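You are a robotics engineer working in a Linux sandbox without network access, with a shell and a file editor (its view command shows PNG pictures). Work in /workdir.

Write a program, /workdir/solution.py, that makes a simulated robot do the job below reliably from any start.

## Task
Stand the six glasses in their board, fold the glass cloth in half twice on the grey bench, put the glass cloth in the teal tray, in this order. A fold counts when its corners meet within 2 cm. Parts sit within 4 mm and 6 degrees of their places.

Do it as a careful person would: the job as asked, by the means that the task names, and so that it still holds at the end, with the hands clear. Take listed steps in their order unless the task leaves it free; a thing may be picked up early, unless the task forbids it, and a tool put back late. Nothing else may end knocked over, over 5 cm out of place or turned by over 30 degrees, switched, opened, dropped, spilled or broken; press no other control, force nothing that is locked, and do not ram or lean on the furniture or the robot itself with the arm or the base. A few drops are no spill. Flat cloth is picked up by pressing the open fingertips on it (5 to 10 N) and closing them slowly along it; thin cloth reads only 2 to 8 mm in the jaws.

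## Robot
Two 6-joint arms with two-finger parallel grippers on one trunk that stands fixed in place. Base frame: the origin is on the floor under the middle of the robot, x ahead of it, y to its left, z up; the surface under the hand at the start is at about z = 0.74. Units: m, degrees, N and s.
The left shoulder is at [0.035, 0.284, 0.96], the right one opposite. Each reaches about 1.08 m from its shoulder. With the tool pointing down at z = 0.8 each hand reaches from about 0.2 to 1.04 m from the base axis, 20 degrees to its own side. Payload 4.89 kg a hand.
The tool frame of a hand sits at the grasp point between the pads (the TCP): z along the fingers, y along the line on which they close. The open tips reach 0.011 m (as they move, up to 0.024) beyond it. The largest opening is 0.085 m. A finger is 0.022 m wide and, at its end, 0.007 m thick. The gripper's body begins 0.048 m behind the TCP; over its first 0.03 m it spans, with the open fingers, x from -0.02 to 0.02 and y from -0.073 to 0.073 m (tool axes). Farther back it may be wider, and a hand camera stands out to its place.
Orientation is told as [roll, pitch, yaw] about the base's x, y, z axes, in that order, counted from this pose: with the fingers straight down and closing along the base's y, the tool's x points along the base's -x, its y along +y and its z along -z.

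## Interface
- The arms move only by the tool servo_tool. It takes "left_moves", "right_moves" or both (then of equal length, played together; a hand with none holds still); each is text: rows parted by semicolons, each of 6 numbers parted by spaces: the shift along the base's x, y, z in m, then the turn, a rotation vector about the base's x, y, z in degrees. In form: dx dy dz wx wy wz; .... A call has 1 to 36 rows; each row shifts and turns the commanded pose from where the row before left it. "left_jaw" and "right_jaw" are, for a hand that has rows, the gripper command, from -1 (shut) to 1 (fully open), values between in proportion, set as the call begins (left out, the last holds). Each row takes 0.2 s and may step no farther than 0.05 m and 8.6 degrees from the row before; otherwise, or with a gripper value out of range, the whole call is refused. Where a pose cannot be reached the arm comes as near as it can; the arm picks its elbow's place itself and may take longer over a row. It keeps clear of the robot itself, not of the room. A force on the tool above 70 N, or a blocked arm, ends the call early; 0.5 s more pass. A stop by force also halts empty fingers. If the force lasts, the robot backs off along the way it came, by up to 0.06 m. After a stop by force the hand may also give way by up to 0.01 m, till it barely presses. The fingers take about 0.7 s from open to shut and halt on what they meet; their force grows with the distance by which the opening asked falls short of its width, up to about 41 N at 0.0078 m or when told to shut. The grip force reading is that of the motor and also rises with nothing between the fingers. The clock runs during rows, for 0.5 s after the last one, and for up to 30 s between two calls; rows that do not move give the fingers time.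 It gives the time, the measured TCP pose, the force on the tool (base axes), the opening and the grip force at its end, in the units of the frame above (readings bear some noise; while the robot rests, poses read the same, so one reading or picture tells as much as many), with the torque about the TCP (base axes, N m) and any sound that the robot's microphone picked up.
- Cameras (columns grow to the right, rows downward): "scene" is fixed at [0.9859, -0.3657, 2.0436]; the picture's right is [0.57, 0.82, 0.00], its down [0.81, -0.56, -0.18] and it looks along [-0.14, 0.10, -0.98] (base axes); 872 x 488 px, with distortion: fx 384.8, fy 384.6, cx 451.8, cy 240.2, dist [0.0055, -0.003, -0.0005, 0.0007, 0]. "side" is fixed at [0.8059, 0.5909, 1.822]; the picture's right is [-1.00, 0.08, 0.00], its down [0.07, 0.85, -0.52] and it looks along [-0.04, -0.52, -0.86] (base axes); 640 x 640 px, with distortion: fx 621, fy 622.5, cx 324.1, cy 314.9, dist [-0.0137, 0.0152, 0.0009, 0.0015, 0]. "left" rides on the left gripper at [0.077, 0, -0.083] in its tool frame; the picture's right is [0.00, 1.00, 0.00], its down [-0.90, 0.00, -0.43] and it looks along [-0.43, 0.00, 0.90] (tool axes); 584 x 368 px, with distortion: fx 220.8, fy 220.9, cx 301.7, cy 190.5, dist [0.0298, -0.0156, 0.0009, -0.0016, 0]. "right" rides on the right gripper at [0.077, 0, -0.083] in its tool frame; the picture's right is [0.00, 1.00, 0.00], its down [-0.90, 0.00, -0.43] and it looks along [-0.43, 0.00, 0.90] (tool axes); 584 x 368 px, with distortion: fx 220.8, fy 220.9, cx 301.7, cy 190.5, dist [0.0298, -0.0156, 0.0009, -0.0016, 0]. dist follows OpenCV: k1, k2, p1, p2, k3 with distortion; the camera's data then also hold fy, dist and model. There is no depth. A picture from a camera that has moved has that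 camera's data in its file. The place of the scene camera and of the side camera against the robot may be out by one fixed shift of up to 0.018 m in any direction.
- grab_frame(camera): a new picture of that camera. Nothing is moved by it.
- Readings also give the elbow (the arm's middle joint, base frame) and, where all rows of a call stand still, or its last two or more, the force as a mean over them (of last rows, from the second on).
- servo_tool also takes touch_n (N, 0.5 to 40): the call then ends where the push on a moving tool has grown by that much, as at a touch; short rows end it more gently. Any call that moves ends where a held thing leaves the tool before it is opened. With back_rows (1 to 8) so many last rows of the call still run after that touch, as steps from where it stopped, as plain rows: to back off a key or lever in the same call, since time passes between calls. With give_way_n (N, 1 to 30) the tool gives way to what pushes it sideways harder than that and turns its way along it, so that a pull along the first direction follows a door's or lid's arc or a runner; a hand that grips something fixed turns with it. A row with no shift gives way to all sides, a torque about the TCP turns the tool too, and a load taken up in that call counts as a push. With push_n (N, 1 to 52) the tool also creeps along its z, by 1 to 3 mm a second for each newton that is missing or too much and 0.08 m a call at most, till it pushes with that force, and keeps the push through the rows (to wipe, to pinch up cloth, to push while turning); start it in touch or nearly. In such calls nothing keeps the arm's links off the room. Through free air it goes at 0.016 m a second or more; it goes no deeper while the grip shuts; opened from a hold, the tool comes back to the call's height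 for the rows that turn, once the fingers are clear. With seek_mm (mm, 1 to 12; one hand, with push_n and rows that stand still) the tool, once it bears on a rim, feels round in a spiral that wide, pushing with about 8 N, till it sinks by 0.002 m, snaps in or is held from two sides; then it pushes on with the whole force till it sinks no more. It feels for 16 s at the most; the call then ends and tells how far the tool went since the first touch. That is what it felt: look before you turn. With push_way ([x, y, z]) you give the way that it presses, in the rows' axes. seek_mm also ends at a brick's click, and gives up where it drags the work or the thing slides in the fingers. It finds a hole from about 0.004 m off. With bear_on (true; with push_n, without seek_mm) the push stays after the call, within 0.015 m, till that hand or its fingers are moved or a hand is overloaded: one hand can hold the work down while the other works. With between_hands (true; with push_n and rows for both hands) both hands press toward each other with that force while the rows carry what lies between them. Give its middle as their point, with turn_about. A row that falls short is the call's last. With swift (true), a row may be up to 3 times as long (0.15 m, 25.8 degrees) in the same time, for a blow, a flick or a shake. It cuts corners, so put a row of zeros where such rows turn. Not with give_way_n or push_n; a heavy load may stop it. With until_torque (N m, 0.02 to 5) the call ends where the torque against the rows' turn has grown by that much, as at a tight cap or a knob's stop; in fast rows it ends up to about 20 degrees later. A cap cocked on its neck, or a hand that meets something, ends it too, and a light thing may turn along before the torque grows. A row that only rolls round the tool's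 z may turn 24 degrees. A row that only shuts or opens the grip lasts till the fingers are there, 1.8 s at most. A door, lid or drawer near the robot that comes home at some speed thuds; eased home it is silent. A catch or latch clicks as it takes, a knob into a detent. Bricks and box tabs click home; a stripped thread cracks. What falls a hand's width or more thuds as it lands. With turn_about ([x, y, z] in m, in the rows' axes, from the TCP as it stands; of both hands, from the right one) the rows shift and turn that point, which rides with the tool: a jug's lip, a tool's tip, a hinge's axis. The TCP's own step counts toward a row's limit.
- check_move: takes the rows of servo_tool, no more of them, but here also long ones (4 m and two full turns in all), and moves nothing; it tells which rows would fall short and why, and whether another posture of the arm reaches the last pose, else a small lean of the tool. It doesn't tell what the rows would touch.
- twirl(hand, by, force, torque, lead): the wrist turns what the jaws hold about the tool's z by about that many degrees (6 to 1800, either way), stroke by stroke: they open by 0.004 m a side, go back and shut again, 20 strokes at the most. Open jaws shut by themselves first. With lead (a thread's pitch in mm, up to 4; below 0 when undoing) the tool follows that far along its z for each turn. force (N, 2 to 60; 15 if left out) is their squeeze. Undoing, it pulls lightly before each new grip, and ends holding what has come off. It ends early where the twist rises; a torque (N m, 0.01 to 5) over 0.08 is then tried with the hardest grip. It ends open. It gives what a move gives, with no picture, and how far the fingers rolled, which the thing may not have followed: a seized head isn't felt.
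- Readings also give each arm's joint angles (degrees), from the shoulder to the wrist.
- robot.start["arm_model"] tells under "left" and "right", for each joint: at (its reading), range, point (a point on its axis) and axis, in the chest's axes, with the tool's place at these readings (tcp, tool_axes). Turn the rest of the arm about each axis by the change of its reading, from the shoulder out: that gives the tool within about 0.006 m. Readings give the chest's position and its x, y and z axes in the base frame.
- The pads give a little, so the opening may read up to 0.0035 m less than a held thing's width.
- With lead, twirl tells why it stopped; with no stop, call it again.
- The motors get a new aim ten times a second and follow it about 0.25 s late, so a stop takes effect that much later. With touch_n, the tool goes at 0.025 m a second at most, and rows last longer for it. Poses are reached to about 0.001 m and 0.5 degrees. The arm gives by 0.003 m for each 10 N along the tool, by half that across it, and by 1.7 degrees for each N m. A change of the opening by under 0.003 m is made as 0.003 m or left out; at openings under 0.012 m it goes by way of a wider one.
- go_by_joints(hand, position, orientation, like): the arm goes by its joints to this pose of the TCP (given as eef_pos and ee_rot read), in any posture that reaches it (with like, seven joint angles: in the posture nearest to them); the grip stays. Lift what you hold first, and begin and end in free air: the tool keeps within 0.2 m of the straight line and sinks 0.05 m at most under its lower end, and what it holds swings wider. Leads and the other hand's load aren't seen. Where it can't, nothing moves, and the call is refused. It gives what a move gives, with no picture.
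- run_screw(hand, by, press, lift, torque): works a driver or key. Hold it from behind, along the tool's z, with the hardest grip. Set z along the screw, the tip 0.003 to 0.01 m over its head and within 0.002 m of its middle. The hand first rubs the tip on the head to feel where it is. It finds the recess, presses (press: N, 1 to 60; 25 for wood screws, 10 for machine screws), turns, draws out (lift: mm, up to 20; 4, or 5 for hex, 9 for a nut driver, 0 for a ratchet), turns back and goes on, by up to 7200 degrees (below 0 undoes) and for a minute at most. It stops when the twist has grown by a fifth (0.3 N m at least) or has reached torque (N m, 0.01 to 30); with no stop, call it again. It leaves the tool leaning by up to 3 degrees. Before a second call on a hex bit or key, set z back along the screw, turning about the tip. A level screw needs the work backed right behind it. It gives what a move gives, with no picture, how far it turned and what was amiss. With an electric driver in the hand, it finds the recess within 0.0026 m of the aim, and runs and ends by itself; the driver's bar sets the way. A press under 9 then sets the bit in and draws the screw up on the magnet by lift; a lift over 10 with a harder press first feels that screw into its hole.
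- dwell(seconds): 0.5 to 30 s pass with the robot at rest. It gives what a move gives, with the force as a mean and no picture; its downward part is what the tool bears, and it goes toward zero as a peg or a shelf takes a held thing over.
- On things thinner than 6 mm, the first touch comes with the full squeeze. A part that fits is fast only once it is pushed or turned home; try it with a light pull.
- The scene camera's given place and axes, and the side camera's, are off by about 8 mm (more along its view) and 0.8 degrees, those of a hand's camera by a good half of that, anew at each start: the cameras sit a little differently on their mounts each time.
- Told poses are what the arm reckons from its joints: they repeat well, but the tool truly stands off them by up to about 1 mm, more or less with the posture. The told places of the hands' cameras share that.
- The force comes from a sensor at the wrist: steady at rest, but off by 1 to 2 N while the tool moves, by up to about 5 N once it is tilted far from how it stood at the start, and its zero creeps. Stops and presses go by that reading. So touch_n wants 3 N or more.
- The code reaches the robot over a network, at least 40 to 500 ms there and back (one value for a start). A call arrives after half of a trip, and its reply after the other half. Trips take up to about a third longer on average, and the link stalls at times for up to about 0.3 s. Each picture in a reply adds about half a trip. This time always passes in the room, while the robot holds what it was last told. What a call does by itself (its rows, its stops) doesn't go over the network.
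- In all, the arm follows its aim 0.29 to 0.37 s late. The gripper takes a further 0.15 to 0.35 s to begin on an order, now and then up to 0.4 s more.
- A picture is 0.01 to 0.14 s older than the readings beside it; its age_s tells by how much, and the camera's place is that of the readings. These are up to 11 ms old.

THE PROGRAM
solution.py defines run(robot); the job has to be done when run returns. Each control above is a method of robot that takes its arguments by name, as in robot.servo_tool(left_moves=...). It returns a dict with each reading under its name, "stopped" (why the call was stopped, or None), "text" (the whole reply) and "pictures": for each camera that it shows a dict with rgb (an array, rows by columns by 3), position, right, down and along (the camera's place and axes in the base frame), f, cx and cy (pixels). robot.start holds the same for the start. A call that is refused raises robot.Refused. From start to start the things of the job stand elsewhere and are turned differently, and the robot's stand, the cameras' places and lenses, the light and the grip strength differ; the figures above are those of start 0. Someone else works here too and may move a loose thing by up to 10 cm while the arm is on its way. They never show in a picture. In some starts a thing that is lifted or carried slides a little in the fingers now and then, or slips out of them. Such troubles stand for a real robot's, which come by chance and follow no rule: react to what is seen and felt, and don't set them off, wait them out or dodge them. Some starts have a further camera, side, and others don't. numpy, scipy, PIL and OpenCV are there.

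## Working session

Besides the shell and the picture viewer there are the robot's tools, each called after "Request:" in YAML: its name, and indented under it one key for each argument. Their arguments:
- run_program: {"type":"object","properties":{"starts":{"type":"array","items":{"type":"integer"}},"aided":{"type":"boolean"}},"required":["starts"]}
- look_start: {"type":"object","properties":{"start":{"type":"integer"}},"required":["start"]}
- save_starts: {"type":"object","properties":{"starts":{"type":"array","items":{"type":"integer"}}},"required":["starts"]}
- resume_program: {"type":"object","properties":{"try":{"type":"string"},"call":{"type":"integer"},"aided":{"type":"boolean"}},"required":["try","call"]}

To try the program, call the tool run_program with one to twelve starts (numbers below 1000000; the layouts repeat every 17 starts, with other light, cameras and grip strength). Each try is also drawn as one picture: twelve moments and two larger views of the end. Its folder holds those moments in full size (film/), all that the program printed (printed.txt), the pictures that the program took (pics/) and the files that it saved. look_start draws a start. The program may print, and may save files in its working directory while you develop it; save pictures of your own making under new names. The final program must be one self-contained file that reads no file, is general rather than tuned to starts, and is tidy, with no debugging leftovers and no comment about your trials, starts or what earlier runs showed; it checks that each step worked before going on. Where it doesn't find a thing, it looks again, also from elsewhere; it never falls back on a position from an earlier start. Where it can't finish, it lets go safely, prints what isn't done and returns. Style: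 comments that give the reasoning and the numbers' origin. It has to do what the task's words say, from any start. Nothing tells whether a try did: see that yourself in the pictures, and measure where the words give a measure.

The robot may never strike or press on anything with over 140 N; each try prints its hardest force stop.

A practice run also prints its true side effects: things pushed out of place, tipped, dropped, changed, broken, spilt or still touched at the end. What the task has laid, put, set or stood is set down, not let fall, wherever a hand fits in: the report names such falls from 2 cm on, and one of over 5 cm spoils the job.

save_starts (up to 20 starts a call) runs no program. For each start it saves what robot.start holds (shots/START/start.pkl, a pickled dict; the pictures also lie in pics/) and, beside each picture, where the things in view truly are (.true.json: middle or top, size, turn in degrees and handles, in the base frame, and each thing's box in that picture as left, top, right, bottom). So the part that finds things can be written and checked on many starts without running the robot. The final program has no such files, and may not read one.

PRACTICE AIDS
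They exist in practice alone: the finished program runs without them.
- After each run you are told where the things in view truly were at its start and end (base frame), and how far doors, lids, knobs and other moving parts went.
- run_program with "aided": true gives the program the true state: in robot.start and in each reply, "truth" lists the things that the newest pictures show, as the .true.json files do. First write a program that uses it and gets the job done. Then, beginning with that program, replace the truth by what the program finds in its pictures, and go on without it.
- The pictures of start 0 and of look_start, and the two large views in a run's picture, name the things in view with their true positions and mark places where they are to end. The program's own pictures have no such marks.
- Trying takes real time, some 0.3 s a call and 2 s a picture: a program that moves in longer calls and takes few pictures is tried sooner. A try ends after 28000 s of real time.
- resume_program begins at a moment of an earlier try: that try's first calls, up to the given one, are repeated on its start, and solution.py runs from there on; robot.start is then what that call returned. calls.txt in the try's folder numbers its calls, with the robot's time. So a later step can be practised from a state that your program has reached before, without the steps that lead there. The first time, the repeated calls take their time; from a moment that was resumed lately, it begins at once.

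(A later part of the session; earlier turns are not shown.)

```bash
cd /workdir; cat src/60_cloth.py | head -330
```

```text
# ---------------------------------------------------------------- the cloth

PINCH = 0.035           # the opening for a pinch
# What shut fingers read: up to 0.7 mm on nothing, up to 1.8 mm on a mere hem, which slips under the cloth's
# weight, and 2 mm or more on a ridge.
EMPTY, HEM = 0.0008, 0.00185
PINCH_PITCHES = (0, -8, 8, -16, 16, -24, 24)      # tried in turn where an upright hand does not reach or fit
PRESS = dict(push_n=8, push_way=[0, 0, -1])     # the task asks for 5 to 10 N
FINGERTIPS = (0.0, 0.0, tip_reach(0.0))
DIAGONAL = math.hypot(LONG, SHORT)
# How far apart the corners that show may be: of the task's 2 cm, the height of the stack and the corners that
# are hidden in it take their share.
NEAT = 0.013
# How far the strip and the packet stand out over an edge, for a finger to get under them. Beyond 21 mm, the
# packet's lowest corner droops out of the finger's way.
OVERHANG, PACKET_OVERHANG = 0.024, 0.018
LOW = 0.008             # the fingertips' height for laying cloth down
HANG = 0.224            # how far the packet hangs below the fingers that hold its corner


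class Cloth:
    """Spreads the cloth, folds it twice and lays it in the tray.

    Cloth that is lowered onto the bench tucks its end under, and its layers slide on each other. So it is
    hung before the bench's near edge and drawn on over that edge, which leaves it flat and its layers even.
    Each step begins with a look and is chosen by the shape that lies there, so a mishap only costs steps.
    """

    def __init__(self, arms, eyes, bench):
        self.arms, self.eyes, self.bench = arms, eyes, bench
        self.holding = []
        self.laid_at = None
        self.folds = self.beginnings = 0
        self.open_end = None            # the way in which the packet's short hems face
        self.lower_corner = None        # the corner that the second fold was aimed at
        self.corner = np.zeros(2)       # where a fold was last seen to have a true corner
        self.stagger = 0.0              # how much longer the packet's upper half is than its lower one
        self.bad_grips = 0              # how often the overhang of this fold was badly taken
        self.doubted = False            # whether the last look before a grip disagreed with the one before it

    # ------------------------------------------------------------ the steps

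    def fold_and_put_away(self):
        """Works till the cloth, folded twice on the bench, lies in the tray."""
        self.bench.check_tray()
        steps = []
        for _ in range(60):
            try:
                self.set_down()
                sheet = self.find()
                step = self.next_step(sheet)
                if step is None:
                    return
                # A step that has not helped three times running will not; hanging the cloth up changes its state.
                steps.append(step)
                if steps[-4:] == [step] * 4:
                    steps[-1], self.folds = self.fold_on_diagonal, 0
                steps[-1](sheet)
            except Mishap as mishap:
                print("!mishap", str(mishap)[:60])  # DEV
                self.laid_at = None
        raise Trouble("the cloth could not be folded")

    def next_step(self, sheet):
        """The step that suits the cloth as it lies; None if nothing is left to do."""
        if self.folds == 1 and self.is_neat_strip(sheet):
            return self.fold_across
        if self.folds == 2 and self.is_neat_packet(sheet):
            if self.bench.in_tray(sheet.outline) > 0.97:
                return None
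            print("  to push %.3f" % self.to_push(sheet))  # DEV
            return self.slide_out if self.to_push(sheet) > 0.003 else self.lay_in_tray
        if self.folds:  # DEV
            print("!anew from", self.folds)  # DEV
        self.folds = 0
        if sheet.middle_line():
            return self.fold_along
        return self.spread if sheet.long_edge() else self.fold_on_diagonal

    def tolerance(self):
        """Beginning anew has its own risks, so what is likely to do is kept, the more readily each time."""
        return NEAT + 0.0015 * (self.beginnings - 1)

    def is_neat_strip(self, sheet):
        """True if the first fold is even and its left end stands out over the bench as it should."""
        right, left = self.strip_corners(sheet)
        self.corner = right
        print("  strip", right, left, "%.3f overhang %.3f" % (norm(left - right), left[1] - self.bench.left))  # DEV
        return (sheet.oversize(sheet.deep, SHORT / 2, LONG - 0.05) < self.tolerance()
                and abs(norm(left - right) - LONG) < self.tolerance()
                and abs(left[1] - self.bench.left - OVERHANG) < 0.011 and abs(bearing(sheet.deep)) < 8
                and sheet.is_smooth(right, -sheet.along, -sheet.deep))

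    def is_neat_packet(self, sheet):
        """True if the corners of the second fold meet, as far as can be seen."""
        end, side = self.hems(sheet)
        corner = self.corner = sheet.top_corner(end, side)
        # A lower layer shows if it is the longer one; if not, it is known where it lay before the turn.
        beyond = [max(0.0, sheet.reach(corner - 0.03 * (end + side), way) - 0.034) for way in (end, side)]
        lower, self.lower_corner = self.lower_corner, None
        if lower is not None:
            self.stagger = (corner - lower) @ end
        print("  packet", corner, "beyond", np.round(beyond, 3), "off", None if lower is None else corner - lower)  # DEV
        misses = [norm(beyond), 0.0 if lower is None else norm(corner - lower),
                  sheet.oversize(end, LONG / 2, SHORT / 2 - 0.04) - 0.004]
        return max(misses) < self.tolerance() and sheet.area > 0.15 * LONG * SHORT and sheet.is_smooth(corner, end, side)

    @staticmethod
    def strip_corners(sheet):
        right = sheet.top_corner(-sheet.along, -sheet.deep)
        return right, sheet.top_corner(sheet.along, -sheet.deep, right + LONG * sheet.along)

    def hems(self, sheet):
        """The ways in which the packet's short and long hems face; all four corners lie where they meet."""
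        end = max((sheet.along, -sheet.along), key=lambda way: way @ self.open_end)
        return end, -across(end)

    def fold_on_diagonal(self, sheet):
        """Hangs the cloth by a corner; its lowest point is then the opposite one. Lays it down by these two,
        which leaves a long edge of its upper flap free, and spreads it by that.

        What looks like a corner of a heap is often a fold. The lowest point is a corner all the same, so if
        the cloth hangs too short it is put down and taken by that point.
        """
        tips = [tip for _, tip in sorted(sheet.corners(), key=lambda c: c[0] + 100 * (norm(c[1] - self.corner) > 0.05))]
        # Hung by a corner, 0.22 m up, the cloth trails 0.32 to 0.39 m behind the hand.
        for least in (0.33, 0.305, 0.305, 0.305):
            backward = self.take_first(sheet, tips)
            tail, tip, length = self.draw_tail(sheet, backward)
            if length > least:
                break
            self.drop_tail(tip)
            sheet = self.find()
            tips = [corner for _, corner in sorted(sheet.corners(), key=lambda c: c[0] + 1000 * norm(c[1] - tip))]
        else:
            raise Mishap("no corner of the cloth was found")
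        spot, hems = tail.hold_at(tip)
        self.pinch({"left": (spot, min(hems, key=lambda hem: abs(hem + 60)))}, tail)
        # Each hold is 4 to 5 cm inside its corner; across the weave the cloth gives by a few hundredths.
        span = self.hang_taut({"left": -90.0, "right": wrap(90 + backward)}, DIAGONAL - 0.11, DIAGONAL + 0.01)
        self.draw_on(span, 0.21, 0.057, 0.1)
        sheet = self.find()
        if edge := sheet.top_flap():
            self.spread(sheet, edge)

    def take_first(self, sheet, tips):
        """Pinches the first tip that the right hand can, or else anywhere; gives the hand's yaw against the hem.

        The ridge runs along a hem: one on the bias is springy, and slips from the fingers.
        """
        inner = sheet.grid.xy[sheet.inside > 0.02][::200]
        for spot, hems in itertools.chain(map(sheet.hold_at, tips), ((spot, [0.0]) for spot in inner)):
            for hem in sorted(hems, key=lambda hem: abs(wrap(hem, 180.0))):
                yaw = wrap(hem, 180.0)
                if self.pinch_pose("right", spot, yaw) is not None:
                    print("  corner", spot, "%.0f" % yaw)  # DEV
                    self.arms.park(["left"])
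                    self.pinch({"right": (spot, yaw)}, sheet)
                    return yaw - hem
        raise Mishap("the cloth cannot be reached")

    def draw_tail(self, sheet, backward):
        """Hangs the cloth from the right hand and trails it over the bench; gives it, its tip and how far that is."""
        arms, edge = self.arms, self.bench.edge
        # Drawn aslant toward the tray, the tail keeps off the glasses and the arms keep off each other.
        end = np.array([edge + 0.417, rectangle(self.bench.tray, TRAY)[:, 1].max() + 0.01])
        start = np.array([edge - 0.043, end[1] + 0.27])
        yaw = wrap(bearing(start - end) + backward)
        # The hold has to prove itself over the bench before the cloth is taken beyond the edge.
        over = (min(sheet.middle[0], edge + 0.2), sheet.middle[1])
        self.carry({"right": [raised(arms.aim["right"], 0.08), self.tips("right", over, DIAGONAL + 0.01, yaw)]}, 0.2)
        print("  hangs %.1f mm" % (1000 * arms.width("right")))  # DEV
        self.carry({"right": [self.tips("right", start, height, yaw) for height in (DIAGONAL + 0.01, 0.22)]}, 0.2)
        self.carry({"right": self.tips("right", end, 0.22, yaw)}, 0.16)
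        self.dev("tail")  # DEV
        expected = end + 0.3 * unit(start - end)
        tail = Sheet(self.bench, [self.eyes.look_at("left", at(expected, TOP), 0.35, 0.0)], expected)
        tip = tail.outline[np.argmax(np.linalg.norm(tail.outline - end, axis=1))]
        print("  tail", tip, "%.0f length %.3f" % (tail.angle_at(tip, 0.05), norm(tip - end)))  # DEV
        return tail, tip, norm(tip - end)

    def drop_tail(self, tip):
        """Puts the held end down where there is room, as far from the tip as it can without dragging that."""
        arms, grid = self.arms, self.bench.grid
        held = self.fingertips("right")[:2]
        score = np.minimum(self.room(), 0.06) - 0.3 * np.linalg.norm(grid.xy - held, axis=2)
        spot = grid.peak(score * (np.linalg.norm(grid.xy - tip, axis=2) < norm(held - tip) + 0.06) + 1.0 * (self.room() > 0.04))
        arms.park(["left"])
        self.carry({"right": [self.tips("right", spot, height, arms.aim["right"][5]) for height in (0.12, 0.02)]}, 0.18)
        self.let_go(0.0)
        self.laid_at = (spot + tip) / 2, (abs(spot - tip)[0] + 0.08, 0.3)

    def spread(self, sheet, edge=None):
        """Hangs the cloth by the corners of a long edge and lays it down open."""
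        self.pinch(self.facing([sheet.hold_at(tip)[0] for tip in edge or sheet.long_edge()]), sheet)
        span = self.hang_taut({"left": -90.0, "right": 90.0}, LONG - 0.1, LONG)
        self.draw_on(span, 0.25, 0.057, LONG / 2)

    def fold_along(self, sheet):
        """Lifts the open cloth by its long middle line, so that its halves hang together, and lays it down
        with its left end standing out over the bench's left edge."""
        arms = self.arms
        self.dev("line", line=sheet.middle_line())  # DEV
        self.pinch(self.facing(sheet.middle_line()), sheet, on_line=True)
        self.folds, self.bad_grips, self.beginnings = 1, 0, self.beginnings + 1
        left, right = (self.fingertips(h)[:2] for h in HANDS)

        def hung(hand, turn):
            xy, yaw = (left + right) / 2 + SIDE[hand] * turned(left - right, turn) / 2, arms.aim[hand][5] + turn
            return self.tips(hand, xy, SHORT / 2 + 0.02, yaw, pitch_of(arms.aim[hand]) * heading(yaw))

        self.carry({h: hung(h, 0.0) for h in HANDS}, 0.15)
        self.carry({h: [hung(h, turn) for turn in np.linspace(0.0, 90 - bearing(left - right), 10)] for h in HANDS}, 0.1, 0)
        # The fingers hold 2 cm of each half, and 3 cm inside each end once any pleat is drawn out.
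        self.draw_on(max(norm(left - right) + 0.002, LONG - 0.07), SHORT / 2 - 0.02, 0.022, LONG / 2, roll=30.0,
                     ys=[self.bench.left + OVERHANG - LONG / 2], slants=[0])
        self.dev("unsmoothed")  # DEV
        x, ys = self.laid_at[0][0], {"left": self.bench.left - 0.009, "right": self.bench.left + OVERHANG - LONG + 0.014}
        self.smooth({h: (np.array([x - SHORT / 4, y]), heading(180.0)) for h, y in ys.items()}, 0.007)

    def fold_across(self, sheet):
        """Takes the strip's left end and turns it over onto the right end."""
        right, left = self.strip_corners(sheet)
        inward, deep = unit(right - left), across(unit(right - left))
        # Farther from the open side, a single layer's corner flops back; nearer, the creased corner tucks under.
        hold_in = 0.058 + (0.0, -0.018, 0.018)[self.bad_grips % 3]
        spot = left + hold_in * deep
        spot += (spot[1] - self.bench.left + 0.001) * inward
        # Two flat hems read 2.3 mm, wavy ones up to 3.2, and a ridge 8 or more.
        thickness = self.take_faces("left", sheet, spot, inward, 0.04, 45.0, HEM, 0.005)
        self.folds, self.bad_grips, self.open_end, self.lower_corner = 2, 0, inward, right
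        # A flat end falls 1 mm short of its length when it is let go; a wavy one springs 11 mm beyond it.
        held = (spot - left) @ inward + np.interp(thickness, [0.0024, 0.0027], [-0.001, 0.01])
        start, yaw = self.fingertips("left"), self.arms.aim["left"][5]
        goal = at(right + hold_in * deep - held * inward, TOP + 0.022)
        way = []
        for part in np.linspace(0.0, 1.0, 21)[1:]:
            # Up and down at nearly 45 degrees the cloth hangs plumb: it neither pulls nor slides on itself.
            point = start + part * (goal - start) + (0.0, 0.0, min(0.15, 0.34 * part, 0.34 * (1 - part)))
            way.append(self.tips("left", point, point[2] - TOP, yaw, (45 - 100 * part) * inward))
        self.carry({"left": way}, 0.12)
        self.dev("over", "left")  # DEV
        self.let_go(0.025 * inward)
        self.dev("unsmoothed")  # DEV
        self.smooth({"left": (right - 0.014 * inward, -deep)}, 0.01)
        self.laid_at = right + SHORT / 4 * deep - 0.09 * inward, (SHORT / 2, LONG / 2)

    def to_push(self, sheet):
        """How much farther the packet's corner has to stand out over the bench's near edge."""
        return sheet.top_corner(*self.hems(sheet))[0] - (self.bench.edge - PACKET_OVERHANG)

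    def slide_out(self, sheet):
        """Pushes the packet by its far side, with the open fingers, till its open side stands out over the bench."""
        arms, push, ahead = self.arms, self.to_push(sheet), heading(0.0)
        end, side = self.hems(sheet)
        corner = sheet.top_corner(end, side)
        # Both fingers push a little nearer to the open end than to the crease, as it is the corners that count.
        inside = corner - 0.09 * end - SHORT / 4 * side
        far = inside[0] + sheet.sides(ahead, [-0.046, 0.046], inside)[1].max()
        start = self.pinch_pose("left", (far + 0.019, inside[1]), 0.0, OPEN)
        if start is None:
            raise Mishap("there is no room to push the cloth")
        arms.travel({"left": raised(start, 0.04)}, {"left": OPEN})
        view = self.eyes.look("left")
        self.check_unmoved(sheet, [view])
        # The soft crease gives by up to 15 mm and the packet may pivot, so the push goes by the red line that
        # lies under the camera, till that is at its goal.
        goal = at(corner - 2 * CHECK * side - np.linspace(0.006, 0.04, 18)[:, None] * end, TOP + 0.007)
        goal += at(red_line(view, goal, ahead) - push * ahead, 0.0)
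        arms.go({"left": raised(start, 0.004)}, speed=0.1)
        arms.go({"left": raised(start, -0.008)}, ramp=0, touch_n=4)
        start = raised(arms.measured("left"), 0.0015)
        gone = 0.006 + 0.75 * push          # the finger's side begins 8 mm from the cloth
        arms.go({"left": start}, speed=0.04)
        for _ in range(7):
            arms.go({"left": shifted(start, -gone * ahead)}, speed=0.04, wait=1)
            to_go = red_line(self.eyes.look("left"), goal, ahead)[0]
            print("  pushed %.4f of %.4f, to go %.4f" % (gone, push, to_go))  # DEV
            if to_go < 0.001 or gone > push + 0.028:
                break
            gone += max(0.0015, 0.8 * to_go)
        back = shifted(arms.aim["left"], 0.012 * ahead)
        arms.go({"left": [back, raised(back, 0.04)]}, speed=0.06, wait=1)
        arms.resync(["left"])
        self.dev("slid", "left")  # DEV
        self.laid_at = sheet.middle - (push, 0.0), (SHORT / 2, LONG / 2)

    def lay_in_tray(self, sheet):
        """Takes the packet where its corners meet, so that they stay together, and lays it out in the tray."""
        arms, bench = self.arms, self.bench
        end, side = self.hems(sheet)
        corner = sheet.top_corner(end, side)
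        arms.park(["left"])
        bench.check_tray()
        inward = turned(-side, 55.0)        # along the packet's diagonal
        spot = corner - (0.026 + self.stagger / 2 + 0.012 * self.bad_grips) * end
        spot += (spot[0] - bench.edge + 0.008) * side
        self.take_faces("right", sheet, spot, inward, 0.05, 52.0, 0.00375, 0.007)       # four layers read 3.8 to 5 mm
        middle = corner - LONG / 4 * end - SHORT / 4 * side
        ahead, yaw = self.fingertips("right")[:2] - middle, arms.aim["right"][5]
        # It fits in two ways. The hand has more reach if it works toward the robot, provided it can turn so far.
        turn, other = sorted((wrap(bench.tray[2] + half - bearing(end)) for half in (0, 180)),
                             key=lambda turn: turned(ahead, turn)[0])
        withdrawn = at(bench.tray[:2] + 1.8 * turned(ahead, turn), TOP + 0.07)
        if not arms.linkage["right"].reaches(placed(withdrawn, FINGERTIPS, yaw + turn, 46 * turned(inward, turn))):
            turn = other
        goal, way = bench.tray[:2] + turned(ahead, turn), unit(turned(ahead, turn))
        self.open_end = turned(end, turn)

        def laying(part):
            # Drawn over the rim, the packet would take the tray along; lowered straight, it would tuck under. So
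            # the hand sets off just before the far corner lands, keeps ahead of a slope of 45 degrees and drags
            # it by about 2 cm. A sharp bend at the fingers shifts the layers, so they lean as far as the rim lets them.
            height = TRAY_FLOOR - TOP + 0.022 + (HANG - 0.009) * part
            return self.tips("right", goal - (HANG + 0.038) * part ** 1.5 * way, height, yaw + turn,
                             (46 - 20 * part) * turned(inward, turn))

        self.carry({"right": [self.tips("right", spot + 0.05 * inward, 0.1, yaw, 40 * inward),
                              self.tips("right", middle, HANG + 0.1, yaw, 26 * inward)]}, 0.12)
        self.carry({"right": [raised(laying(1.0), up) for up in (0.085, 0.02)]}, 0.12, 5)
        self.dev("hung")  # DEV
        self.carry({"right": [laying(part) for part in np.linspace(1.0, 0.0, 15)]}, 0.1, 2)
        self.dev("laid", "right")  # DEV
        print("  laid width %.2f" % (1000 * arms.width("right")), arms.aim["right"], arms.force("right"))  # DEV
        if arms.width("right") < 0.0034:
            self.folds = 0                  # a layer has slipped out on the way, and lies hidden under the others
        self.let_go(0.012 * way)
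        self.dev("free", "right")  # DEV
```

```bash
cd /workdir; cat src/60_cloth.py | tail -n +331; cat src/90_run.py
```

```text
        self.laid_at = bench.tray[:2], (LONG / 2, SHORT / 2)
        hem = bench.tray[:2] + turned(corner - middle - 0.014 * end, turn)
        self.smooth({"right": (hem, turned(side, turn))}, TRAY_FLOOR - TOP + 0.01)
        bench.check_tray()

    # ------------------------------------------------------------ seeing

    def find(self):
        """Looks at the cloth from straight above where it was laid, or else wherever it is."""
        arms, bench = self.arms, self.bench
        for farther in (0.0, 0.04, 0.06, 0.08, 0.14):
            if self.laid_at is None:
                patch = largest_patch(bench.cloth_map(bench.overview(HANDS), bench.grid, TOP + 0.01)[0] > 0.5)
                if patch.sum() * bench.grid.cell ** 2 < 0.004:
                    continue
                cells = bench.grid.xy[patch]
                self.laid_at = (cells.min(0) + cells.max(0)) / 2, np.ptp(cells, axis=0)
            (middle, size), self.laid_at = self.laid_at, None
            # Between the picture's top and the fingers a camera sees about as deep as it is high.
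            distance, wide = max(0.28, size[0] + 0.08) + farther, size[1] > 0.3
            spots = [middle + (0.0, 0.16 * SIDE[h]) for h in HANDS] if wide else [middle]
            poses = {h: self.eyes.viewpoint(h, at(spot, TOP), distance, 0.0) for h, spot in zip(HANDS, spots)}
            if wide and not self.folds and all(p is not None for p in poses.values()):
                # Each hand looks at the end that it will take, so that the errors of its arm cancel.
                arms.travel(poses, {h: OPEN for h in HANDS})
                views = [self.eyes.look(h) for h in HANDS]
            else:
                hand = "left" if self.folds and middle[1] > 0.0 else "right"
                arms.park([OTHER[hand]])
                views = [self.eyes.look_at(hand, at(spot, TOP), distance, 0.0) for spot in spots]
            height = (0.0035 if wide else 0.008) + (TRAY_FLOOR - TOP) * bench.in_tray(middle)
            try:
                sheet = Sheet(bench, views, middle, height, overhang=not self.folds)
            except Mishap:
                continue
            self.dev("found" if sheet.whole else "partly")  # DEV
            if sheet.whole:
                return sheet
            self.laid_at = (sheet.middle, np.ptp(sheet.outline, axis=0)) if farther != 0.06 else None
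        raise Trouble("the cloth was not found on the bench")

    def check_unmoved(self, sheet, views):
        """A last look from just over the pinch: the cloth has to lie where the sheet has it."""
        likeness, seen = self.bench.cloth_map(views, sheet.grid, sheet.z)
        seen &= self.bench.top(0.02, sheet.grid)
        gone = np.sum(seen & (sheet.inside > 0.012) & (likeness < 0.15)) * sheet.grid.cell ** 2
        if gone > 0.0002: print("  moved? gone %.1f cm2" % (gone * 1e4))  # DEV
        # A heap stands up to 5 cm high, so its outline shifts with the point of view. If a new look from above
        # has the same result, it was that or a shadow.
        self.doubted = not self.doubted and gone > (0.0008 if self.folds or sheet.area > 0.8 * LONG * SHORT else 0.0025)
        if self.doubted:
            raise Mishap("the cloth has moved")

    def room(self):
        """The distance from each cell of the bench to its edge, the board or the tray."""
        bench = self.bench
        return bench.grid.depth(bench.top() & ~bench.grid.fill(rectangle(bench.board, BOARD))
                                & ~bench.grid.fill(rectangle(bench.tray, TRAY)))

    def lane(self, span, hang, margin, half_width, ahead=0.0, liked=-0.03, ys=np.arange(-0.2, 0.25, 0.01), slants=range(-15, 16, 5)):
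        """Where the hands are to end, span apart, so that what trails lies a margin inside the bench's edge.

        half_width is that of the trailing end, ahead the room wanted beyond the hands, liked the best y. Where the
        board or the tray is in the way, one hand may go farther than the other, or the margin is given up.
        """
        bench, grid = self.bench, self.bench.grid
        # The fingers' links have to keep off the glasses, so the board counts as 12 mm larger.
        things = grid.fill(rectangle(bench.board, np.array(BOARD) + 0.024)) | grid.fill(rectangle(bench.tray, TRAY))
        on_the_way = np.minimum.accumulate(grid.depth(~things), axis=0)
        y, depth, slant = np.meshgrid(ys, hang + margin + np.arange(-0.15, 0.06, 0.002),
                                      np.radians(slants), indexing="ij")
        middle, along = np.stack([bench.edge + depth, y], -1), np.stack([np.sin(slant), np.cos(slant)], -1)

        def room_at(marks):
            return grid.read(on_the_way, (middle + (ahead, 0.0))[..., None, :] + np.array(marks)[:, None] * along[..., None, :]).min(-1)

        # The cloth's leading edge may come close to things; a held corner sticks out 3 cm, and can drag the tray along.
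        room = np.minimum(room_at(np.linspace(-1, 1, 15) * max(span / 2, half_width)) - 0.003, room_at([-span / 2, span / 2]) - 0.04)
        inside = depth - hang - half_width * np.abs(np.sin(slant))
        score = (np.minimum(5 * room, 0.3 * np.minimum(room, 0.05)) - np.abs(inside - margin)
                 - 0.08 * np.abs(slant) - 0.05 * np.abs(y - liked))
        best = np.unravel_index(np.argmax(score), score.shape)
        print("  lane y %.3f inside %.3f room %.3f slant %.0f" % (y[best], inside[best], room[best], math.degrees(slant[best])))  # DEV
        return {h: middle[best] + SIDE[h] * span / 2 * along[best] for h in HANDS}, -across(along[best])

    def is_feasible(self, hand, p, opening):
        """True if the hand gets there and keeps off the glasses, its fingertips on the bench or the tray's floor."""
        bench, grid, linkage = self.bench, self.bench.grid, self.arms.linkage[hand]
        if not (linkage.reaches(p) and linkage.reaches(raised(p, 0.08))):
            return False
        tips = p[:3] + np.array([(0.0, side * (opening / 2 + 0.004), tip_reach(opening)) for side in (-1, 1)]) @ axes(p).T
        in_tray = grid.depth(grid.fill(rectangle(bench.tray, TRAY))) - 0.008
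        glasses = at(holes_of(bench.board), SEAT + GLASS_HEIGHT)
        return (max(grid.read(room, tips).min() for room in (self.room(), in_tray)) > 0.012
                and clearance(p, hand_points(opening), glasses) > 0.006)

    # ------------------------------------------------------------ handling

    def tips(self, hand, xy, height, yaw, lean=(0.0, 0.0)):
        """The pose with the shut fingertips so high over a point of the bench."""
        p = self.arms.linkage[hand].eased(at(xy, TOP + height), FINGERTIPS, yaw, lean)
        if p is None:
            raise Mishap("the %s hand does not reach %s" % (hand, np.round(xy, 2)))
        return p

    def pinch_pose(self, hand, spot, yaw, opening=PINCH):
        """The pose just over a pinch, pitched if need be but with both fingertips level; or None."""
        for pitch in PINCH_PITCHES:
            z = TOP + 0.004 + 0.011 * abs(math.sin(math.radians(pitch)))
            p = placed(at(spot, z), (0, 0, tip_reach(opening)), yaw, pitch * heading(yaw))
            if self.is_feasible(hand, p, opening):
                return p
        return None

    def pinch(self, spots, sheet, on_line=False):
        """Presses the open fingertips on the cloth and shuts them, again if need be, till they hold a ridge.

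        spots maps a hand to a place and a yaw. With on_line, the pinch is set on the nearest red line.
        """
        arms = self.arms
        poses = {h: self.pinch_pose(h, *spot) for h, spot in spots.items()}
        if any(p is None for p in poses.values()):
            raise Mishap("there is no room to pinch the cloth")
        arms.travel({h: raised(p, 0.04) for h, p in poses.items()}, {h: PINCH for h in poses})
        views = {h: self.eyes.look(h) for h in poses}
        self.check_unmoved(sheet, list(views.values()))
        for h, (spot, yaw) in spots.items() if on_line else ():
            row = at(spot + np.linspace(-0.022, 0.006, 15)[:, None] * heading(yaw), TOP + 0.002)
            poses[h] = shifted(poses[h], red_line(views[h], row, across(heading(yaw))))
        self.holding += poses
        self.press(poses, PINCH)
        for opening, hand in itertools.product((PINCH + 0.006, PINCH + 0.012, PINCH + 0.012), poses):
            if arms.width(hand) <= HEM:
                self.unpinch({hand: poses[hand]}, opening)
                if not on_line:
                    poses[hand] = shifted(poses[hand], 0.005 * unit(sheet.near(poses[hand][:2], 0.06).mean(0) - poses[hand][:2]))
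                self.press({hand: poses[hand]}, opening)
        if min(map(arms.width, poses)) <= HEM:
            self.unpinch(poses, PINCH + 0.006)
            self.holding = [h for h in self.holding if h not in poses]
            raise Mishap("the pinch missed")

    def unpinch(self, poses, opening):
        """Opened while they press, the fingertips lay back what they had drawn in."""
        self.arms.grip({h: opening for h in poses}, wait=3, **PRESS)
        self.arms.go({h: raised(p, 0.04) for h, p in poses.items()}, speed=0.1, wait=1)

    def press(self, poses, opening):
        arms = self.arms
        arms.go({h: raised(p, 0.008) for h, p in poses.items()}, speed=0.1, opening={h: opening for h in poses}, wait=1)
        arms.go(poses, ramp=0, touch_n=6)
        self.bear_down(poses)
        arms.grip({h: 0.0 for h in poses}, wait=1, **PRESS)
        print("  pinch w%.0f" % (1000 * opening), ["%.1f" % (1000 * arms.width(h)) for h in poses])  # DEV

    def bear_down(self, hands):
        """A touch stops both hands, so each then feels its own way down onto the cloth."""
        for _ in range(3):
            self.arms.go({h: self.arms.aim[h] for h in hands}, wait=4, **PRESS)
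            if min(self.arms.force(h)[2] for h in hands) > 5.6:
                break

    def take_faces(self, hand, sheet, spot, inward, opening, lean, least, most):
        """Gets a finger under cloth that overhangs the bench, lifts that a little, and shuts on its faces.

        A pinch from above would often leave the lower layers behind. Gives how thick the hold reads, which
        has to be between least and most.
        """
        arms, yaw = self.arms, wrap(bearing(inward) + 90, 180.0)
        lower = (0.0, -opening / 2 * np.sign(across(heading(yaw)) @ inward), tip_reach(opening))
        depth = opening * math.sin(math.radians(lean)) - 0.012        # the upper finger stays clear of the cloth

        def lower_tip(back, height):
            return placed(at(spot - back * inward, TOP + height), lower, yaw, lean * inward)

        arms.park([OTHER[hand]])
        arms.travel({hand: lower_tip(0.03, 0.04)}, {hand: OPEN})
        self.check_unmoved(sheet, [self.eyes.look(hand)])
        # The finger goes down beside the overhang, which droops by up to 17 mm, and comes up 4 mm or more off the edge.
        if stopped := arms.go({hand: [lower_tip(0.03, -depth), lower_tip(0.009, -depth)]}, speed=0.08, wait=1):
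            raise Mishap(stopped)
        arms.grip({hand: opening})
        self.dev("under", hand)  # DEV
        f0 = arms.force(hand)  # DEV
        if arms.go({hand: lower_tip(0.009, 0.004)}, speed=0.05, touch_n=8):
            print("!hooked", f0, arms.force(hand), arms.aim[hand] - lower_tip(0.009, 0.004))  # DEV
            arms.go({hand: [lower_tip(0.016, -depth), lower_tip(0.016, 0.004)]}, speed=0.05)      # it caught on the edge
        arms.go({hand: lower_tip(0.0, 0.004)}, speed=0.05, wait=1)
        self.dev("risen", hand)  # DEV
        arms.grip({hand: 0.0}, wait=1)
        arms.go({hand: arms.aim[hand]}, wait=3)
        print("  faces %.2f mm" % (1000 * arms.width(hand)), self.fingertips(hand))  # DEV
        self.dev("shut", hand)  # DEV
        self.holding = [hand]
        if not least < arms.width(hand) < most:
            self.let_go(0.0)
            self.bad_grips += 1
            raise Mishap("the overhang was badly taken")
        return arms.width(hand)

    def smooth(self, strokes, height):
        """Strokes short hems with the shut fingertips, just over flat cloth, which drives any wave out at the
        corner, and pats that down. strokes maps a hand to the corner and to the way in which to stroke."""
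        ways = {h: [self.tips(h, corner - short * way, z, wrap(bearing(way), 180.0))
                    for short, z in ((0.112, 0.04), (0.112, height), (0.01, height), (0.01, height - 0.004), (0.01, 0.04))]
                for h, (corner, way) in strokes.items()}
        self.arms.travel({h: way[0] for h, way in ways.items()}, {h: 0.0 for h in ways})
        self.arms.go({h: way[1:4] for h, way in ways.items()}, speed=0.08, wait=1)
        print("  pat", [self.arms.force(h).round(1) for h in ways])  # DEV
        self.arms.go({h: way[4] for h, way in ways.items()}, speed=0.08, wait=1)
        self.arms.resync(ways)
        self.dev("smoothed")  # DEV

    @staticmethod
    def facing(spots):
        """Two places with the yaws at which the jaws shut across the line between them, the cameras outward."""
        right, left = sorted(spots, key=lambda spot: spot[1])
        return {"left": (left, bearing(right - left)), "right": (right, bearing(left - right))}

    def holds(self, hand):
        return self.arms.width(hand) > EMPTY

    def carry(self, ways, speed, ramp=3):
        stopped = self.arms.go(ways, speed=speed, ramp=ramp, wait=2)
        if stopped or not all(self.holds(h) for h in self.holding):
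            raise Mishap(stopped or "the cloth slipped from the fingers")

    def fingertips(self, hand):
        p = self.arms.aim[hand]
        return p[:3] + axes(p) @ FINGERTIPS

    def hang_taut(self, yaws, least, most):
        """Lifts the cloth clear with both hands and parts them till it pulls; gives how far apart they are."""
        arms = self.arms
        span = min(norm(self.fingertips("left") - self.fingertips("right")), most - 0.04)

        def apart(span):
            return {h: self.tips(h, (self.bench.edge + 0.12, SIDE[h] * span / 2 - 0.02), 0.33, yaws[h]) for h in HANDS}

        def pull():
            return (arms.force("right")[1] - arms.force("left")[1]) / 2

        self.carry({h: [raised(arms.aim[h], 0.06), p] for h, p in apart(span - 0.015).items()}, 0.18)
        slack = pull()
        while span < most + 0.008:
            self.carry(apart(span), 0.1, 0)
            print("  span %.3f pull %.1f" % (span, pull() - slack))  # DEV
            if pull() - slack > 1.5:
                break
            span += 0.008
        self.dev("taut")  # DEV
        if not least < span < most:
            raise Mishap("the hands do not hold the corners that they should")
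        return span - 0.002 * (pull() - slack)

    def draw_on(self, span, hang, margin, half_width, roll=0.0, **limits):
        """Hangs what the hands hold before the bench, draws it on, and lets go.

        hang is how far it trails. Rolled forward, the fingers leave the ridge lying the way it was drawn.
        """
        arms, edge, hands = self.arms, self.bench.edge, self.holding
        ends, forward = self.lane(span, hang, margin, half_width, **limits)
        yaws = {h: 90.0 * np.sign(arms.aim[h][5]) + bearing(forward) for h in hands}
        pitches = {h: pitch_of(arms.aim[h]) for h in hands}

        def poses_at(short, height):
            # A leaning hand's lowest corner needs more room.
            leans = {h: pitches[h] * heading(yaws[h]) - roll * forward for h in hands}
            return {h: self.tips(h, ends[h] - short * forward, height + 0.00016 * norm(leans[h]), yaws[h], leans[h]) for h in hands}

        run_up = max(end[0] for end in ends.values()) - edge + 0.033
        for height in (min(self.fingertips(h)[2] for h in hands) - TOP, 0.025):
            self.carry(poses_at(run_up, height), 0.15)
        self.carry(poses_at(0.0, LOW), 0.12, 2)
        self.dev("drawn")  # DEV
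        self.let_go(0.01 * forward)
        self.laid_at = (ends["left"] + ends["right"]) / 2 - (hang / 2 - 0.01) * forward, (hang + 0.04, max(span, 2 * half_width))

    def let_go(self, forward):
        """Opens a little and withdraws; a step forward first tips the pinched ridge over the way it was drawn."""
        arms = self.arms
        hands, self.holding = self.holding, []
        arms.grip({h: 0.024 for h in hands}, wait=2)
        ways = {}
        for h in hands:
            p = shifted(arms.aim[h], forward + np.zeros(2), 0.004)
            clear = p[:3] + axes(p) @ FINGERTIPS - 0.05 * axes(p)[:, 2]
            ways[h] = [p, self.tips(h, clear, clear[2] - TOP, p[5], p[3:5]), self.tips(h, clear, 0.12, p[5], pitch_of(p) * heading(p[5]))]
        arms.go(ways, speed=0.1, wait=1)
        arms.resync(hands)

    def set_down(self):
        """Piles what is still held after a mishap on a free place, with the held corners laid out to the sides."""
        arms = self.arms
        self.holding = [h for h in self.holding if self.holds(h)]
        if not self.holding:
            return
        for h in set(HANDS) - set(self.holding):
            arms.grip({h: PINCH})       # it may still hold a thin edge
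            arms.park([h])
        ends = self.lane(0.38, 0.1, 0.067, 0.2)[0]
        middle = (ends["left"] + ends["right"]) / 2
        up, down = {}, {}
        for h in self.holding:
            now, tips, yaw = arms.aim[h], self.fingertips(h), 90.0 * np.sign(arms.aim[h][5])
            over = middle + (0.0, 0.12 * SIDE[h] * (len(self.holding) == 2))
            up[h] = [self.tips(h, tips, max(tips[2] - TOP, 0.25), now[5]), self.tips(h, over, 0.5, yaw)]
            down[h] = [self.tips(h, over, 0.18, yaw), self.tips(h, ends[h], LOW, yaw)]
        arms.go(up, speed=0.18, ramp=3, wait=1)
        arms.resync(up)
        arms.go(down, speed=0.18, ramp=3)
        self.let_go(0.0)


# ---------------------------------------------------------------- the job

def run(robot):
    arms = Arms(robot)
    eyes = Eyes(arms)
    bench = Bench(arms, eyes)
    glasses, cloth = Glasses(arms, eyes, bench), Cloth(arms, eyes, bench)
    to_do = [("find the bench, the board and the tray", bench.survey),
             ("stand the six glasses in the board", glasses.stand_all),
             ("fold the cloth twice and lay it in the tray", cloth.fold_and_put_away),
             ("see that the glasses still stand in the board", glasses.stand_all)]
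    try:
        while to_do:
            to_do[0][1]()
            to_do.pop(0)
            arms.park()
    except Exception as trouble:        # whatever it was, nothing may be left in the hands
        print("Stopped: %s" % trouble)
        for release in (glasses.put_down, cloth.set_down, arms.park):
            try:
                release()
            except (Trouble, Mishap) as further:
                print("Could not withdraw: %s" % further)
    print("Not done: " + "; ".join(name for name, _ in to_do) if to_do else "The job is done.")
```

```bash
cd /workdir; grep -n -i -B2 -A14 "def pat" old/src_074/60_cloth.py; grep -n "self.pat" old/src_074/60_cloth.py; cat dev/cdev.py | head -80; cat dev/ed.py
```

```text
def spread_of(C): return 1000*max(norm(C[i]-C[j]) for i in range(4) for j in range(i))
def _dev(self,tag,cam='scene',line=None,centre=None):
    r=self.arms.robot
    if tag not in ('found','partly','line','centre'): r.grab_frame(camera=cam)
    c=r.T['glass cloth']; C=np.array(c['own_corners']); extra={k:v for k,v in c.items() if k not in('name','centre','corners','own_corners','lies_open','top_z','box')}
    if spread_of(C)<80:
        D=np.round((C-C.mean(0))*1000).astype(int); txt='x%s y%s z%s 3D %.0f 2D %.0f at %s'%(D[:,0],D[:,1],D[:,2],spread_of(C),spread_of(C[:,:2]),C.mean(0).round(3))
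    elif norm(C[0]-C[3])<0.05 or norm(C[0]-C[1])<0.05:
        k=[(0,3),(1,2)] if norm(C[0]-C[3])<0.05 else [(0,1),(3,2)]
        txt='gaps '+' '.join(str(np.round(1000*(C[a]-C[b])*np.sign(C[a,2]-C[b,2]+1e-9)).astype(int))+'@'+str(C[a,:2]) for a,b in k)
    else: txt=str(C.tolist())
    if line is not None:
        near=C[np.argsort(C[:,0])[:2],:2]; near=near[np.argsort(-near[:,1])]; a=unit(near[0]-near[1]); d=-across(a)
        txt='err across/along '+' '.join(str(np.round(1000*np.array([(p-n)@d-SHORT/2,abs((p-n)@a)-0.03]),1)) for p,n in zip(line,near))
    if centre is not None:
        k=np.argsort(C[:,1]); a=unit(C[k[2:],:2].mean(0)-C[k[:2],:2].mean(0)); txt='err along %.1f across %.1f'%(1000*(centre-C[:,:2].mean(0))@a,1000*(centre-C[:,:2].mean(0))@-across(a)-73.5)
    print('[%d t=%.0f real=%.0f] %s'%(r.n,r.t,time.time()-r.t0,tag),txt,'open',c['lies_open'],'top',c['top_z'],extra or '')
Cloth.dev=_dev
def setup(robot):
    """survey, or the state of the run that is resumed"""
    robot=Spy(robot); A=Arms(robot); E=Eyes(A); B=Bench(A,E)
    if robot.t<1: B.survey(); print(B.edge,B.left,robot.t); return robot,A,E,B,False
    robot.grab_frame(camera='scene'); t=robot.T['linen tray']['top']
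    s=min(STATE.values(),key=lambda s:norm(np.array(s['tray'][:2])-t[:2]))
    E.mount={h:np.array(m) for h,m in s['mount'].items()}; E.grey={h:np.array(m,np.float32) for h,m in s['grey'].items()}
    B.board,B.tray,B.edge,B.left=np.array(s['board']),np.array(s['tray']),s['edge']-0.009,s['left']+0.009
    return robot,A,E,B,True
def _true(self,cam='scene'):
    r=self.arms.robot; r.grab_frame(camera=cam); return np.array(r.T['glass cloth']['own_corners'])
def _before(self,poses): self._c0=np.array(self.arms.robot.T['glass cloth']['own_corners'])
def _after(self,poses,opening,on_line):
    A=self.arms; txt=''
    if on_line: c=_true(self)
    for h,p in poses.items():
        txt+=' %s %.1f mm %.1f N'%(h,1000*A.width(h),A.force(h)[2])
        if on_line:
            n=across(heading(p[5])); o=(c[:,:2]-A.measured(h)[:2])@n; m=(c-self._c0)[:,:2]@n
            k=np.argsort(np.linalg.norm(c[:,:2]-p[:2],axis=1))[:2] if opening<0.044 else np.arange(4)
            k=sorted(k,key=lambda i:(o[i]>0,c[i,2]))
            txt+=' true %s moved %s'%(np.round(1000*o[k]).astype(int),np.round(1000*m[k]).astype(int))
    print('  pinch w%.0f'%(1000*opening)+txt)
def _close(self):
    r=self.arms.robot; C=np.array(r.T['glass cloth']['own_corners']); self.eyes.look_at('right',C.mean(0),0.17,None); print('  close',r.n)
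Cloth.dev_before,Cloth.dev_after,Cloth.dev_close=_before,_after,_close
_find=Cloth.find
def _bounded(self):
    r=self.arms.robot; self.t0=getattr(self,'t0',r.t); s=_find(self)
    if r.t-self.t0>BOUND+150*self.folds: raise Trouble('out of dev time')
    return s
Cloth.find=_bounded
BOUND=720
def pat_trial(C):
    A=C.arms; r=A.robot; c=_true(C); top=c[np.argmax(c[:,2]),:2]; end=C.open_end; side=-across(end)
    yaw=wrap(bearing(end),180.0)
    def P(d,h): return C.tips('right',top-d*(end+side),h,yaw)
    A.travel({'right':P(0.01,0.05)},{'right':0.0}); A.go({'right':P(0.01,0.025)},wait=1); A.go({'right':P(0.01,0.0)},ramp=0,touch_n=5); z=C.fingertips('right')[2]
    A.go({'right':P(0.01,0.06)},speed=0.06,wait=2); A.resync(['right']); print('  pat z %.4f'%z); C.dev('patted')
    A.go({'right':[P(0.05,0.05),P(0.05,z-TOP+0.004),P(-0.004,z-TOP+0.004),P(-0.006,0.06)]},speed=0.06,wait=2); A.resync(['right']); C.dev('stroked')
_fold=Cloth.fold_and_put_away
def _fold2(self):
    _fold(self); self.dev('FINAL'); print('!final',_true(self).round(3).tolist(),'%.0f'%spread_of(_true(self)))
Cloth.fold_and_put_away=_fold2
def sub(f,a,b):
    f='/workdir/'+f; s=open(f).read(); assert s.count(a)==1,(f,s.count(a),a); open(f,'w').write(s.replace(a,b))
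def between(f,a,b,new):
    f='/workdir/'+f; s=open(f).read(); i=s.index(a); j=s.index(b,i) if b else len(s); open(f,'w').write(s[:i]+new+s[j:])
```

```bash
cd /workdir; cat src/50_sheet.py; cat dev/seq.py | head -50
```

```text
# ---------------------------------------------------------------- the cloth's shape

def red_line(view, points, way):
    """The shift along a direction that brings a row of points onto the nearest red line."""
    shifts = np.arange(-CHECK / 2, CHECK / 2, 0.0005)[:, None] * way
    pixels = view.project(points + at(shifts, 0.0)[:, None])
    valid = view.sample(view.clear, pixels) > 0.99
    red = np.sum(valid * view.sample(view.red, pixels), axis=1) / np.maximum(valid.sum(1), 3)
    return shifts[np.argmax(ndimage.gaussian_filter1d(red, 2.0))]


class Sheet:
    """The cloth as it lies, seen from above. `along` is its long way, `deep` its short way."""

    def __init__(self, bench, views, around, height=0.003, overhang=True):
        self.z = TOP + height
        self.grid = grid = Grid(np.asarray(around) - 0.36, np.asarray(around) + 0.36, 0.0015)
        self.red = grid.mosaic(views, lambda view: view.red, self.z)[0]
        # The red lines are darker than the ground by about half their tint; without that, the shading is left.
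        self.shade = grid.mosaic(views, lambda view: np.log(view.rgb[..., 0] + 4.0), self.z)[0] + 0.5 * self.red
        likeness, seen = bench.cloth_map(views, grid, self.z, overhang)
        self.mask = largest_patch(ndimage.binary_opening(ndimage.gaussian_filter(likeness, 1.0) > 0.5))
        self.area = self.mask.sum() * grid.cell ** 2
        if self.area < 0.004:
            raise Mishap("the cloth is not where it was expected")
        self.inside = grid.depth(self.mask)
        self.whole = seen[(self.inside < 0) & (self.inside > -0.006)].mean() > 0.95
        contours = cv2.findContours(self.mask.astype(np.uint8), cv2.RETR_EXTERNAL, cv2.CHAIN_APPROX_NONE)[0]
        self.outline = max(contours, key=len)[:, 0, ::-1] * grid.cell + grid.low
        middle, size, turn = cv2.minAreaRect((self.outline * 1000).astype(np.float32))
        self.middle, self.length = np.array(middle) / 1000, max(size) / 1000
        self.deep = heading(wrap(turn + 90 * (size[0] > size[1]), 180.0))       # away from the robot
        self.along = across(self.deep)

    def reach(self, starts, way):
        """How far it is from points to the outline in a direction; 0 for points that are off the cloth."""
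        steps = np.arange(0.0, 0.5, 0.0005)
        depths = self.grid.read(self.inside, np.asarray(starts)[..., None, :] + steps[:, None] * way, -1.0)
        return steps[np.argmax(depths < 0, axis=-1)]

    def sides(self, way, marks, middle=None):
        """Where the outline lies before and behind the middle in a direction, at marks across that direction."""
        starts = (self.middle if middle is None else middle) + np.asarray(marks)[:, None] * across(way)
        return -self.reach(starts, -way), self.reach(starts, way)

    def farthest(self, way):
        return self.outline[np.argmax(self.outline @ way)]

    def near(self, point, radius):
        return self.grid.xy[self.mask & (np.linalg.norm(self.grid.xy - point, axis=2) < radius)]

    def angle_at(self, tip, radius):
        return 360.0 * len(self.near(tip, radius)) * self.grid.cell ** 2 / (math.pi * radius ** 2)

    def hold_at(self, tip):
        """The place nearest to a corner that has room for both fingertips (25 mm), and the bearings of its hems."""
        inward = unit(self.near(tip, 0.06).mean(0) - tip)
        spots = tip + np.arange(0.026, 0.052, 0.001)[:, None] * inward
        spot = spots[np.argmax(np.minimum(self.grid.read(self.inside, spots), 0.025))]
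        return spot, [bearing(inward) - 45, bearing(inward) + 45]

    def corners(self):
        """Tips of the outline with how far each is from a right angle (degrees), the best first."""
        def angles(count):
            before, after = (np.roll(self.outline, k, axis=0) - self.outline for k in (count, -count))
            inward = self.grid.read(self.inside, self.outline + (before + after) / 3) > 0
            cosine = np.sum(before * after, 1) / np.maximum(np.linalg.norm(before, axis=1) * np.linalg.norm(after, axis=1), 1e-9)
            return np.where(inward, np.degrees(np.arccos(np.clip(cosine, -1, 1))), 180.0)

        # Judged by arms of 2.5 and 5 cm; blur rounds the short ones.
        sharpness = (angles(15) + angles(30)) / 2
        found = []
        while sharpness.min() < 170 and len(found) < 8:
            tip = self.outline[np.argmin(sharpness)]
            k = np.argmin(sharpness)
            found.append(((abs(angles(15)[k] - 95) + abs(angles(30)[k] - 90)) / 2, tip))
            sharpness[np.linalg.norm(self.outline - tip, axis=1) < 0.05] = 180.0
        return sorted(found, key=lambda f: f[0])

    def long_edge(self):
        """The corners of a long edge of a cloth that lies more than half open, or None; the best comes first.

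        A pleat may kink the edge by 4 cm, and a corner that a hand has left is seldom quite square.
        """
        tips = [(miss, tip) for miss, tip in self.corners() if miss < 35] if self.area > 0.53 * LONG * SHORT else []
        edges = []
        for (miss, a), (other_miss, b) in itertools.combinations(tips, 2):
            off_outline = np.abs(self.grid.read(self.inside, np.linspace(a, b, 30))).max()
            if miss < 20 and abs(norm(a - b) - LONG) < 0.03 and off_outline < 0.045 and abs(unit(a - b)[1]) > 0.5:
                # The edge nearer to the robot has trailed, so its corners are the less likely to be turned over.
                edges.append((miss + other_miss + 100 * (a[0] + b[0]), a, b))
        return min(edges, key=lambda edge: edge[0])[1:] if edges else None

    def top_flap(self):
        """The long edge of the upper flap of a cloth that lies folded on its diagonal, or None.

        The flaps are two right triangles, which overlap in the middle. Their red lines run 22 degrees apart,
        and the lines seen in the overlap are those of the upper one.
        """
        ends = [self.farthest(np.array([0.0, side])) for side in (1.0, -1.0)]
        along, middle = unit(ends[0] - ends[1]), (ends[0] + ends[1]) / 2
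        trailing = across(along)
        edges = []
        for side, far_end in zip((1.0, -1.0), ends[::-1]):
            half = self.outline[side * (self.outline - middle) @ along > 0.02]
            edges.append((half[np.argmax(half @ (trailing + 0.3 * side * along))], far_end))
        notch = (edges[0][0] + edges[1][0]) / 2 - 0.085 * trailing
        overlap = self.grid.fill(np.array([notch, middle + 0.16 * along + 0.03 * trailing, middle - 0.16 * along + 0.03 * trailing]))
        slope = (ndimage.gaussian_filter(self.red, 1.3, order=(1, 0))
                 + 1j * ndimage.gaussian_filter(self.red, 1.3, order=(0, 1)))
        # Four times the angle makes both sets of lines of a flap point the same way.
        lines = np.sum((slope ** 4 / (np.abs(slope) ** 2 + 1e-12))[overlap & (self.inside > 0.01)])
        agreement = [math.cos(np.angle(lines) - 4 * math.radians(bearing(tip - end))) for tip, end in edges]
        tip, end = edges[int(np.argmax(agreement))]
        print("  flaps", np.round(edges, 3).tolist(), np.round(agreement, 2), "%.3f" % norm(tip - end), self.angle_at(tip, 0.05))  # DEV
        return (tip, end) if LONG - 0.07 < norm(tip - end) < LONG + 0.03 else None

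    def middle_line(self):
        """If the cloth lies open: a point of its long middle line 3 cm inside each end. Else None.

        They are measured from the near edge, which trailed and so lies clean; the far one may be turned over.
        """
        marks = np.linspace(-0.19, 0.19, 20)
        near, far = self.sides(self.deep, marks)
        slope, offset = np.polyfit(marks, near, 1)
        deep = unit(self.deep - slope * self.along)
        line = self.middle + offset * self.deep + SHORT / 2 * deep
        right, left = self.sides(across(deep), np.linspace(-0.03, 0.13, 9), line)
        crooked = np.abs(near - offset - slope * marks).max()
        print("  flat? crooked %.3f depth %.3f..%.3f width" % (crooked, (far - near).min(), (far - near).max()), (left - right).round(3))  # DEV
        if crooked > 0.011 or (far - near).min() < 0.22 or np.abs(left - right - LONG).max() > 0.016:
            return None
        spots = [line + (ends[1:3].mean() - 0.03 * side) * across(deep) for ends, side in ((left, 1), (right, -1))]
        return [spot + (SHORT / 2 + self.sides(deep, np.linspace(-0.012, 0.012, 7), spot)[0].mean()) * deep for spot in spots]

    def oversize(self, way, size, breadth):
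        """How far the layers of a fold stand out beyond each other in a direction, going by its outline."""
        before, behind = self.sides(way, np.linspace(-0.5, 0.5, 13) * (breadth - 0.04))
        over = behind - before - size - 0.005       # blur and the cloth's thickness add 5 mm
        print("  oversize", (1000 * over).round().astype(int))  # DEV
        return max(over.max(), -np.median(over))

    def top_corner(self, end, side, guess=None):
        """Where the top layer of a fold has its corner, going by its red lines; end and side are the ways in
        which its short and its long hem face. The outline does not tell, as it may be that of any layer."""
        if guess is None:
            tip = self.middle + np.median(self.sides(end, np.linspace(-0.04, 0.04, 9))[1]) * end
            guess = tip + (SHORT / 2 - np.median(self.reach(tip - np.linspace(0.07, 0.13, 7)[:, None] * end, -side))) * side
        shifts = np.arange(-CHECK / 2, CHECK / 2, 0.0005)

        def best(way, lines, other):
            points = guess + (shifts[:, None] - lines)[..., None, None] * way - np.linspace(0.04, 0.1, 21)[:, None] * other
            on_cloth = self.grid.read(self.inside, points) > 0.004
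            red = np.sum(on_cloth * self.grid.read(self.red, points), axis=(1, 2)) / np.maximum(on_cloth.sum((1, 2)), 21)
            return shifts[np.argmax(ndimage.gaussian_filter1d(red, 3.0))] * way

        return guess + best(end, [FIRST_LINE, FIRST_LINE + CHECK], side) + best(side, [CHECK], end)

    def is_smooth(self, corner, end, side):
        """False if a corner has flopped back: it brings red between the lines, and throws a shadow."""
        marks = np.arange(0.012, 0.11, 0.002)
        points = corner - marks[:, None, None] * end - marks[:, None] * side
        inside = self.grid.read(self.inside, points)
        red = self.grid.read(ndimage.gaussian_filter(self.red, 1.0), points)
        off_line = np.minimum(np.abs(wrap(marks - FIRST_LINE, CHECK))[:, None], np.abs(wrap(marks, CHECK)))
        between, on_line = (inside > 0.005) & (off_line > 0.0115), (inside > 0.005) & (off_line < 0.0011)
        ground, line = np.median(red[between]), np.median(ndimage.maximum_filter(red, 7)[on_line])
        stray = (red[between].max() - ground) / (line - ground)
        shade = ndimage.gaussian_filter(self.shade, 1.3)
        dark = self.grid.read(ndimage.grey_closing(shade, 11) - shade, points)[(inside > 0.012) & (marks[:, None] > 0.036)].max()
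        print("  stray %.2f dark %.2f" % (stray, dark))  # DEV
        # Flat cloth reads up to 0.4 and 0.12, a flap about 0.9 and 0.2.
        return stray < 0.6 and dark < 0.155
import sys,re,glob
for d in sorted(glob.glob('/workdir/runs/'+sys.argv[1]+'*')):
    if len(sys.argv)>2 and d.split('start')[1] not in sys.argv[2:]: continue
    print('==',d[-8:]); last=''
    for l in open(d+'/log.txt'):
        l=re.sub(r' t=\d+ real=\d+','',l.rstrip()); l=re.sub(r' +',' ',l); l=re.sub(r'\[ ','[',l)
        m=re.match(r'\[(\d+)\] (\w+) (x\[.*?) at (\[.*?\])',l)
        if m:
            if m.group(2) in('under','risen','over','slid') or (m.group(3)==last and m.group(2)=='found'): 
                if m.group(2)!='slid': continue
            last=m.group(3); print('\n ',m.group(1),m.group(2),m.group(3),m.group(4) if m.group(2) in('slid','found') else '',end=''); continue
        m=re.match(r'\[(\d+)\] drawn gaps (.*?) open',l)
        if m: print('\n ',m.group(1),'STRIP',re.sub(r'@\[.*?\]','',m.group(2)),end=''); continue
        m=re.match(r'\[(\d+)\] (shut|hung|laid|free|FINAL|patted|stroked) (\[\[.*\]\])',l)
        if m: print('\n ',*m.groups(),end=''); continue
        if re.match(r' (to push|faces)',l): print(' |',l[:14],end='')
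        elif l.startswith(' packet'): print(' |',l[l.index('beyond'):],end='')
        elif l.startswith('!') and 'has moved' not in l: print(' |',l[:28],end='')
    print()
```

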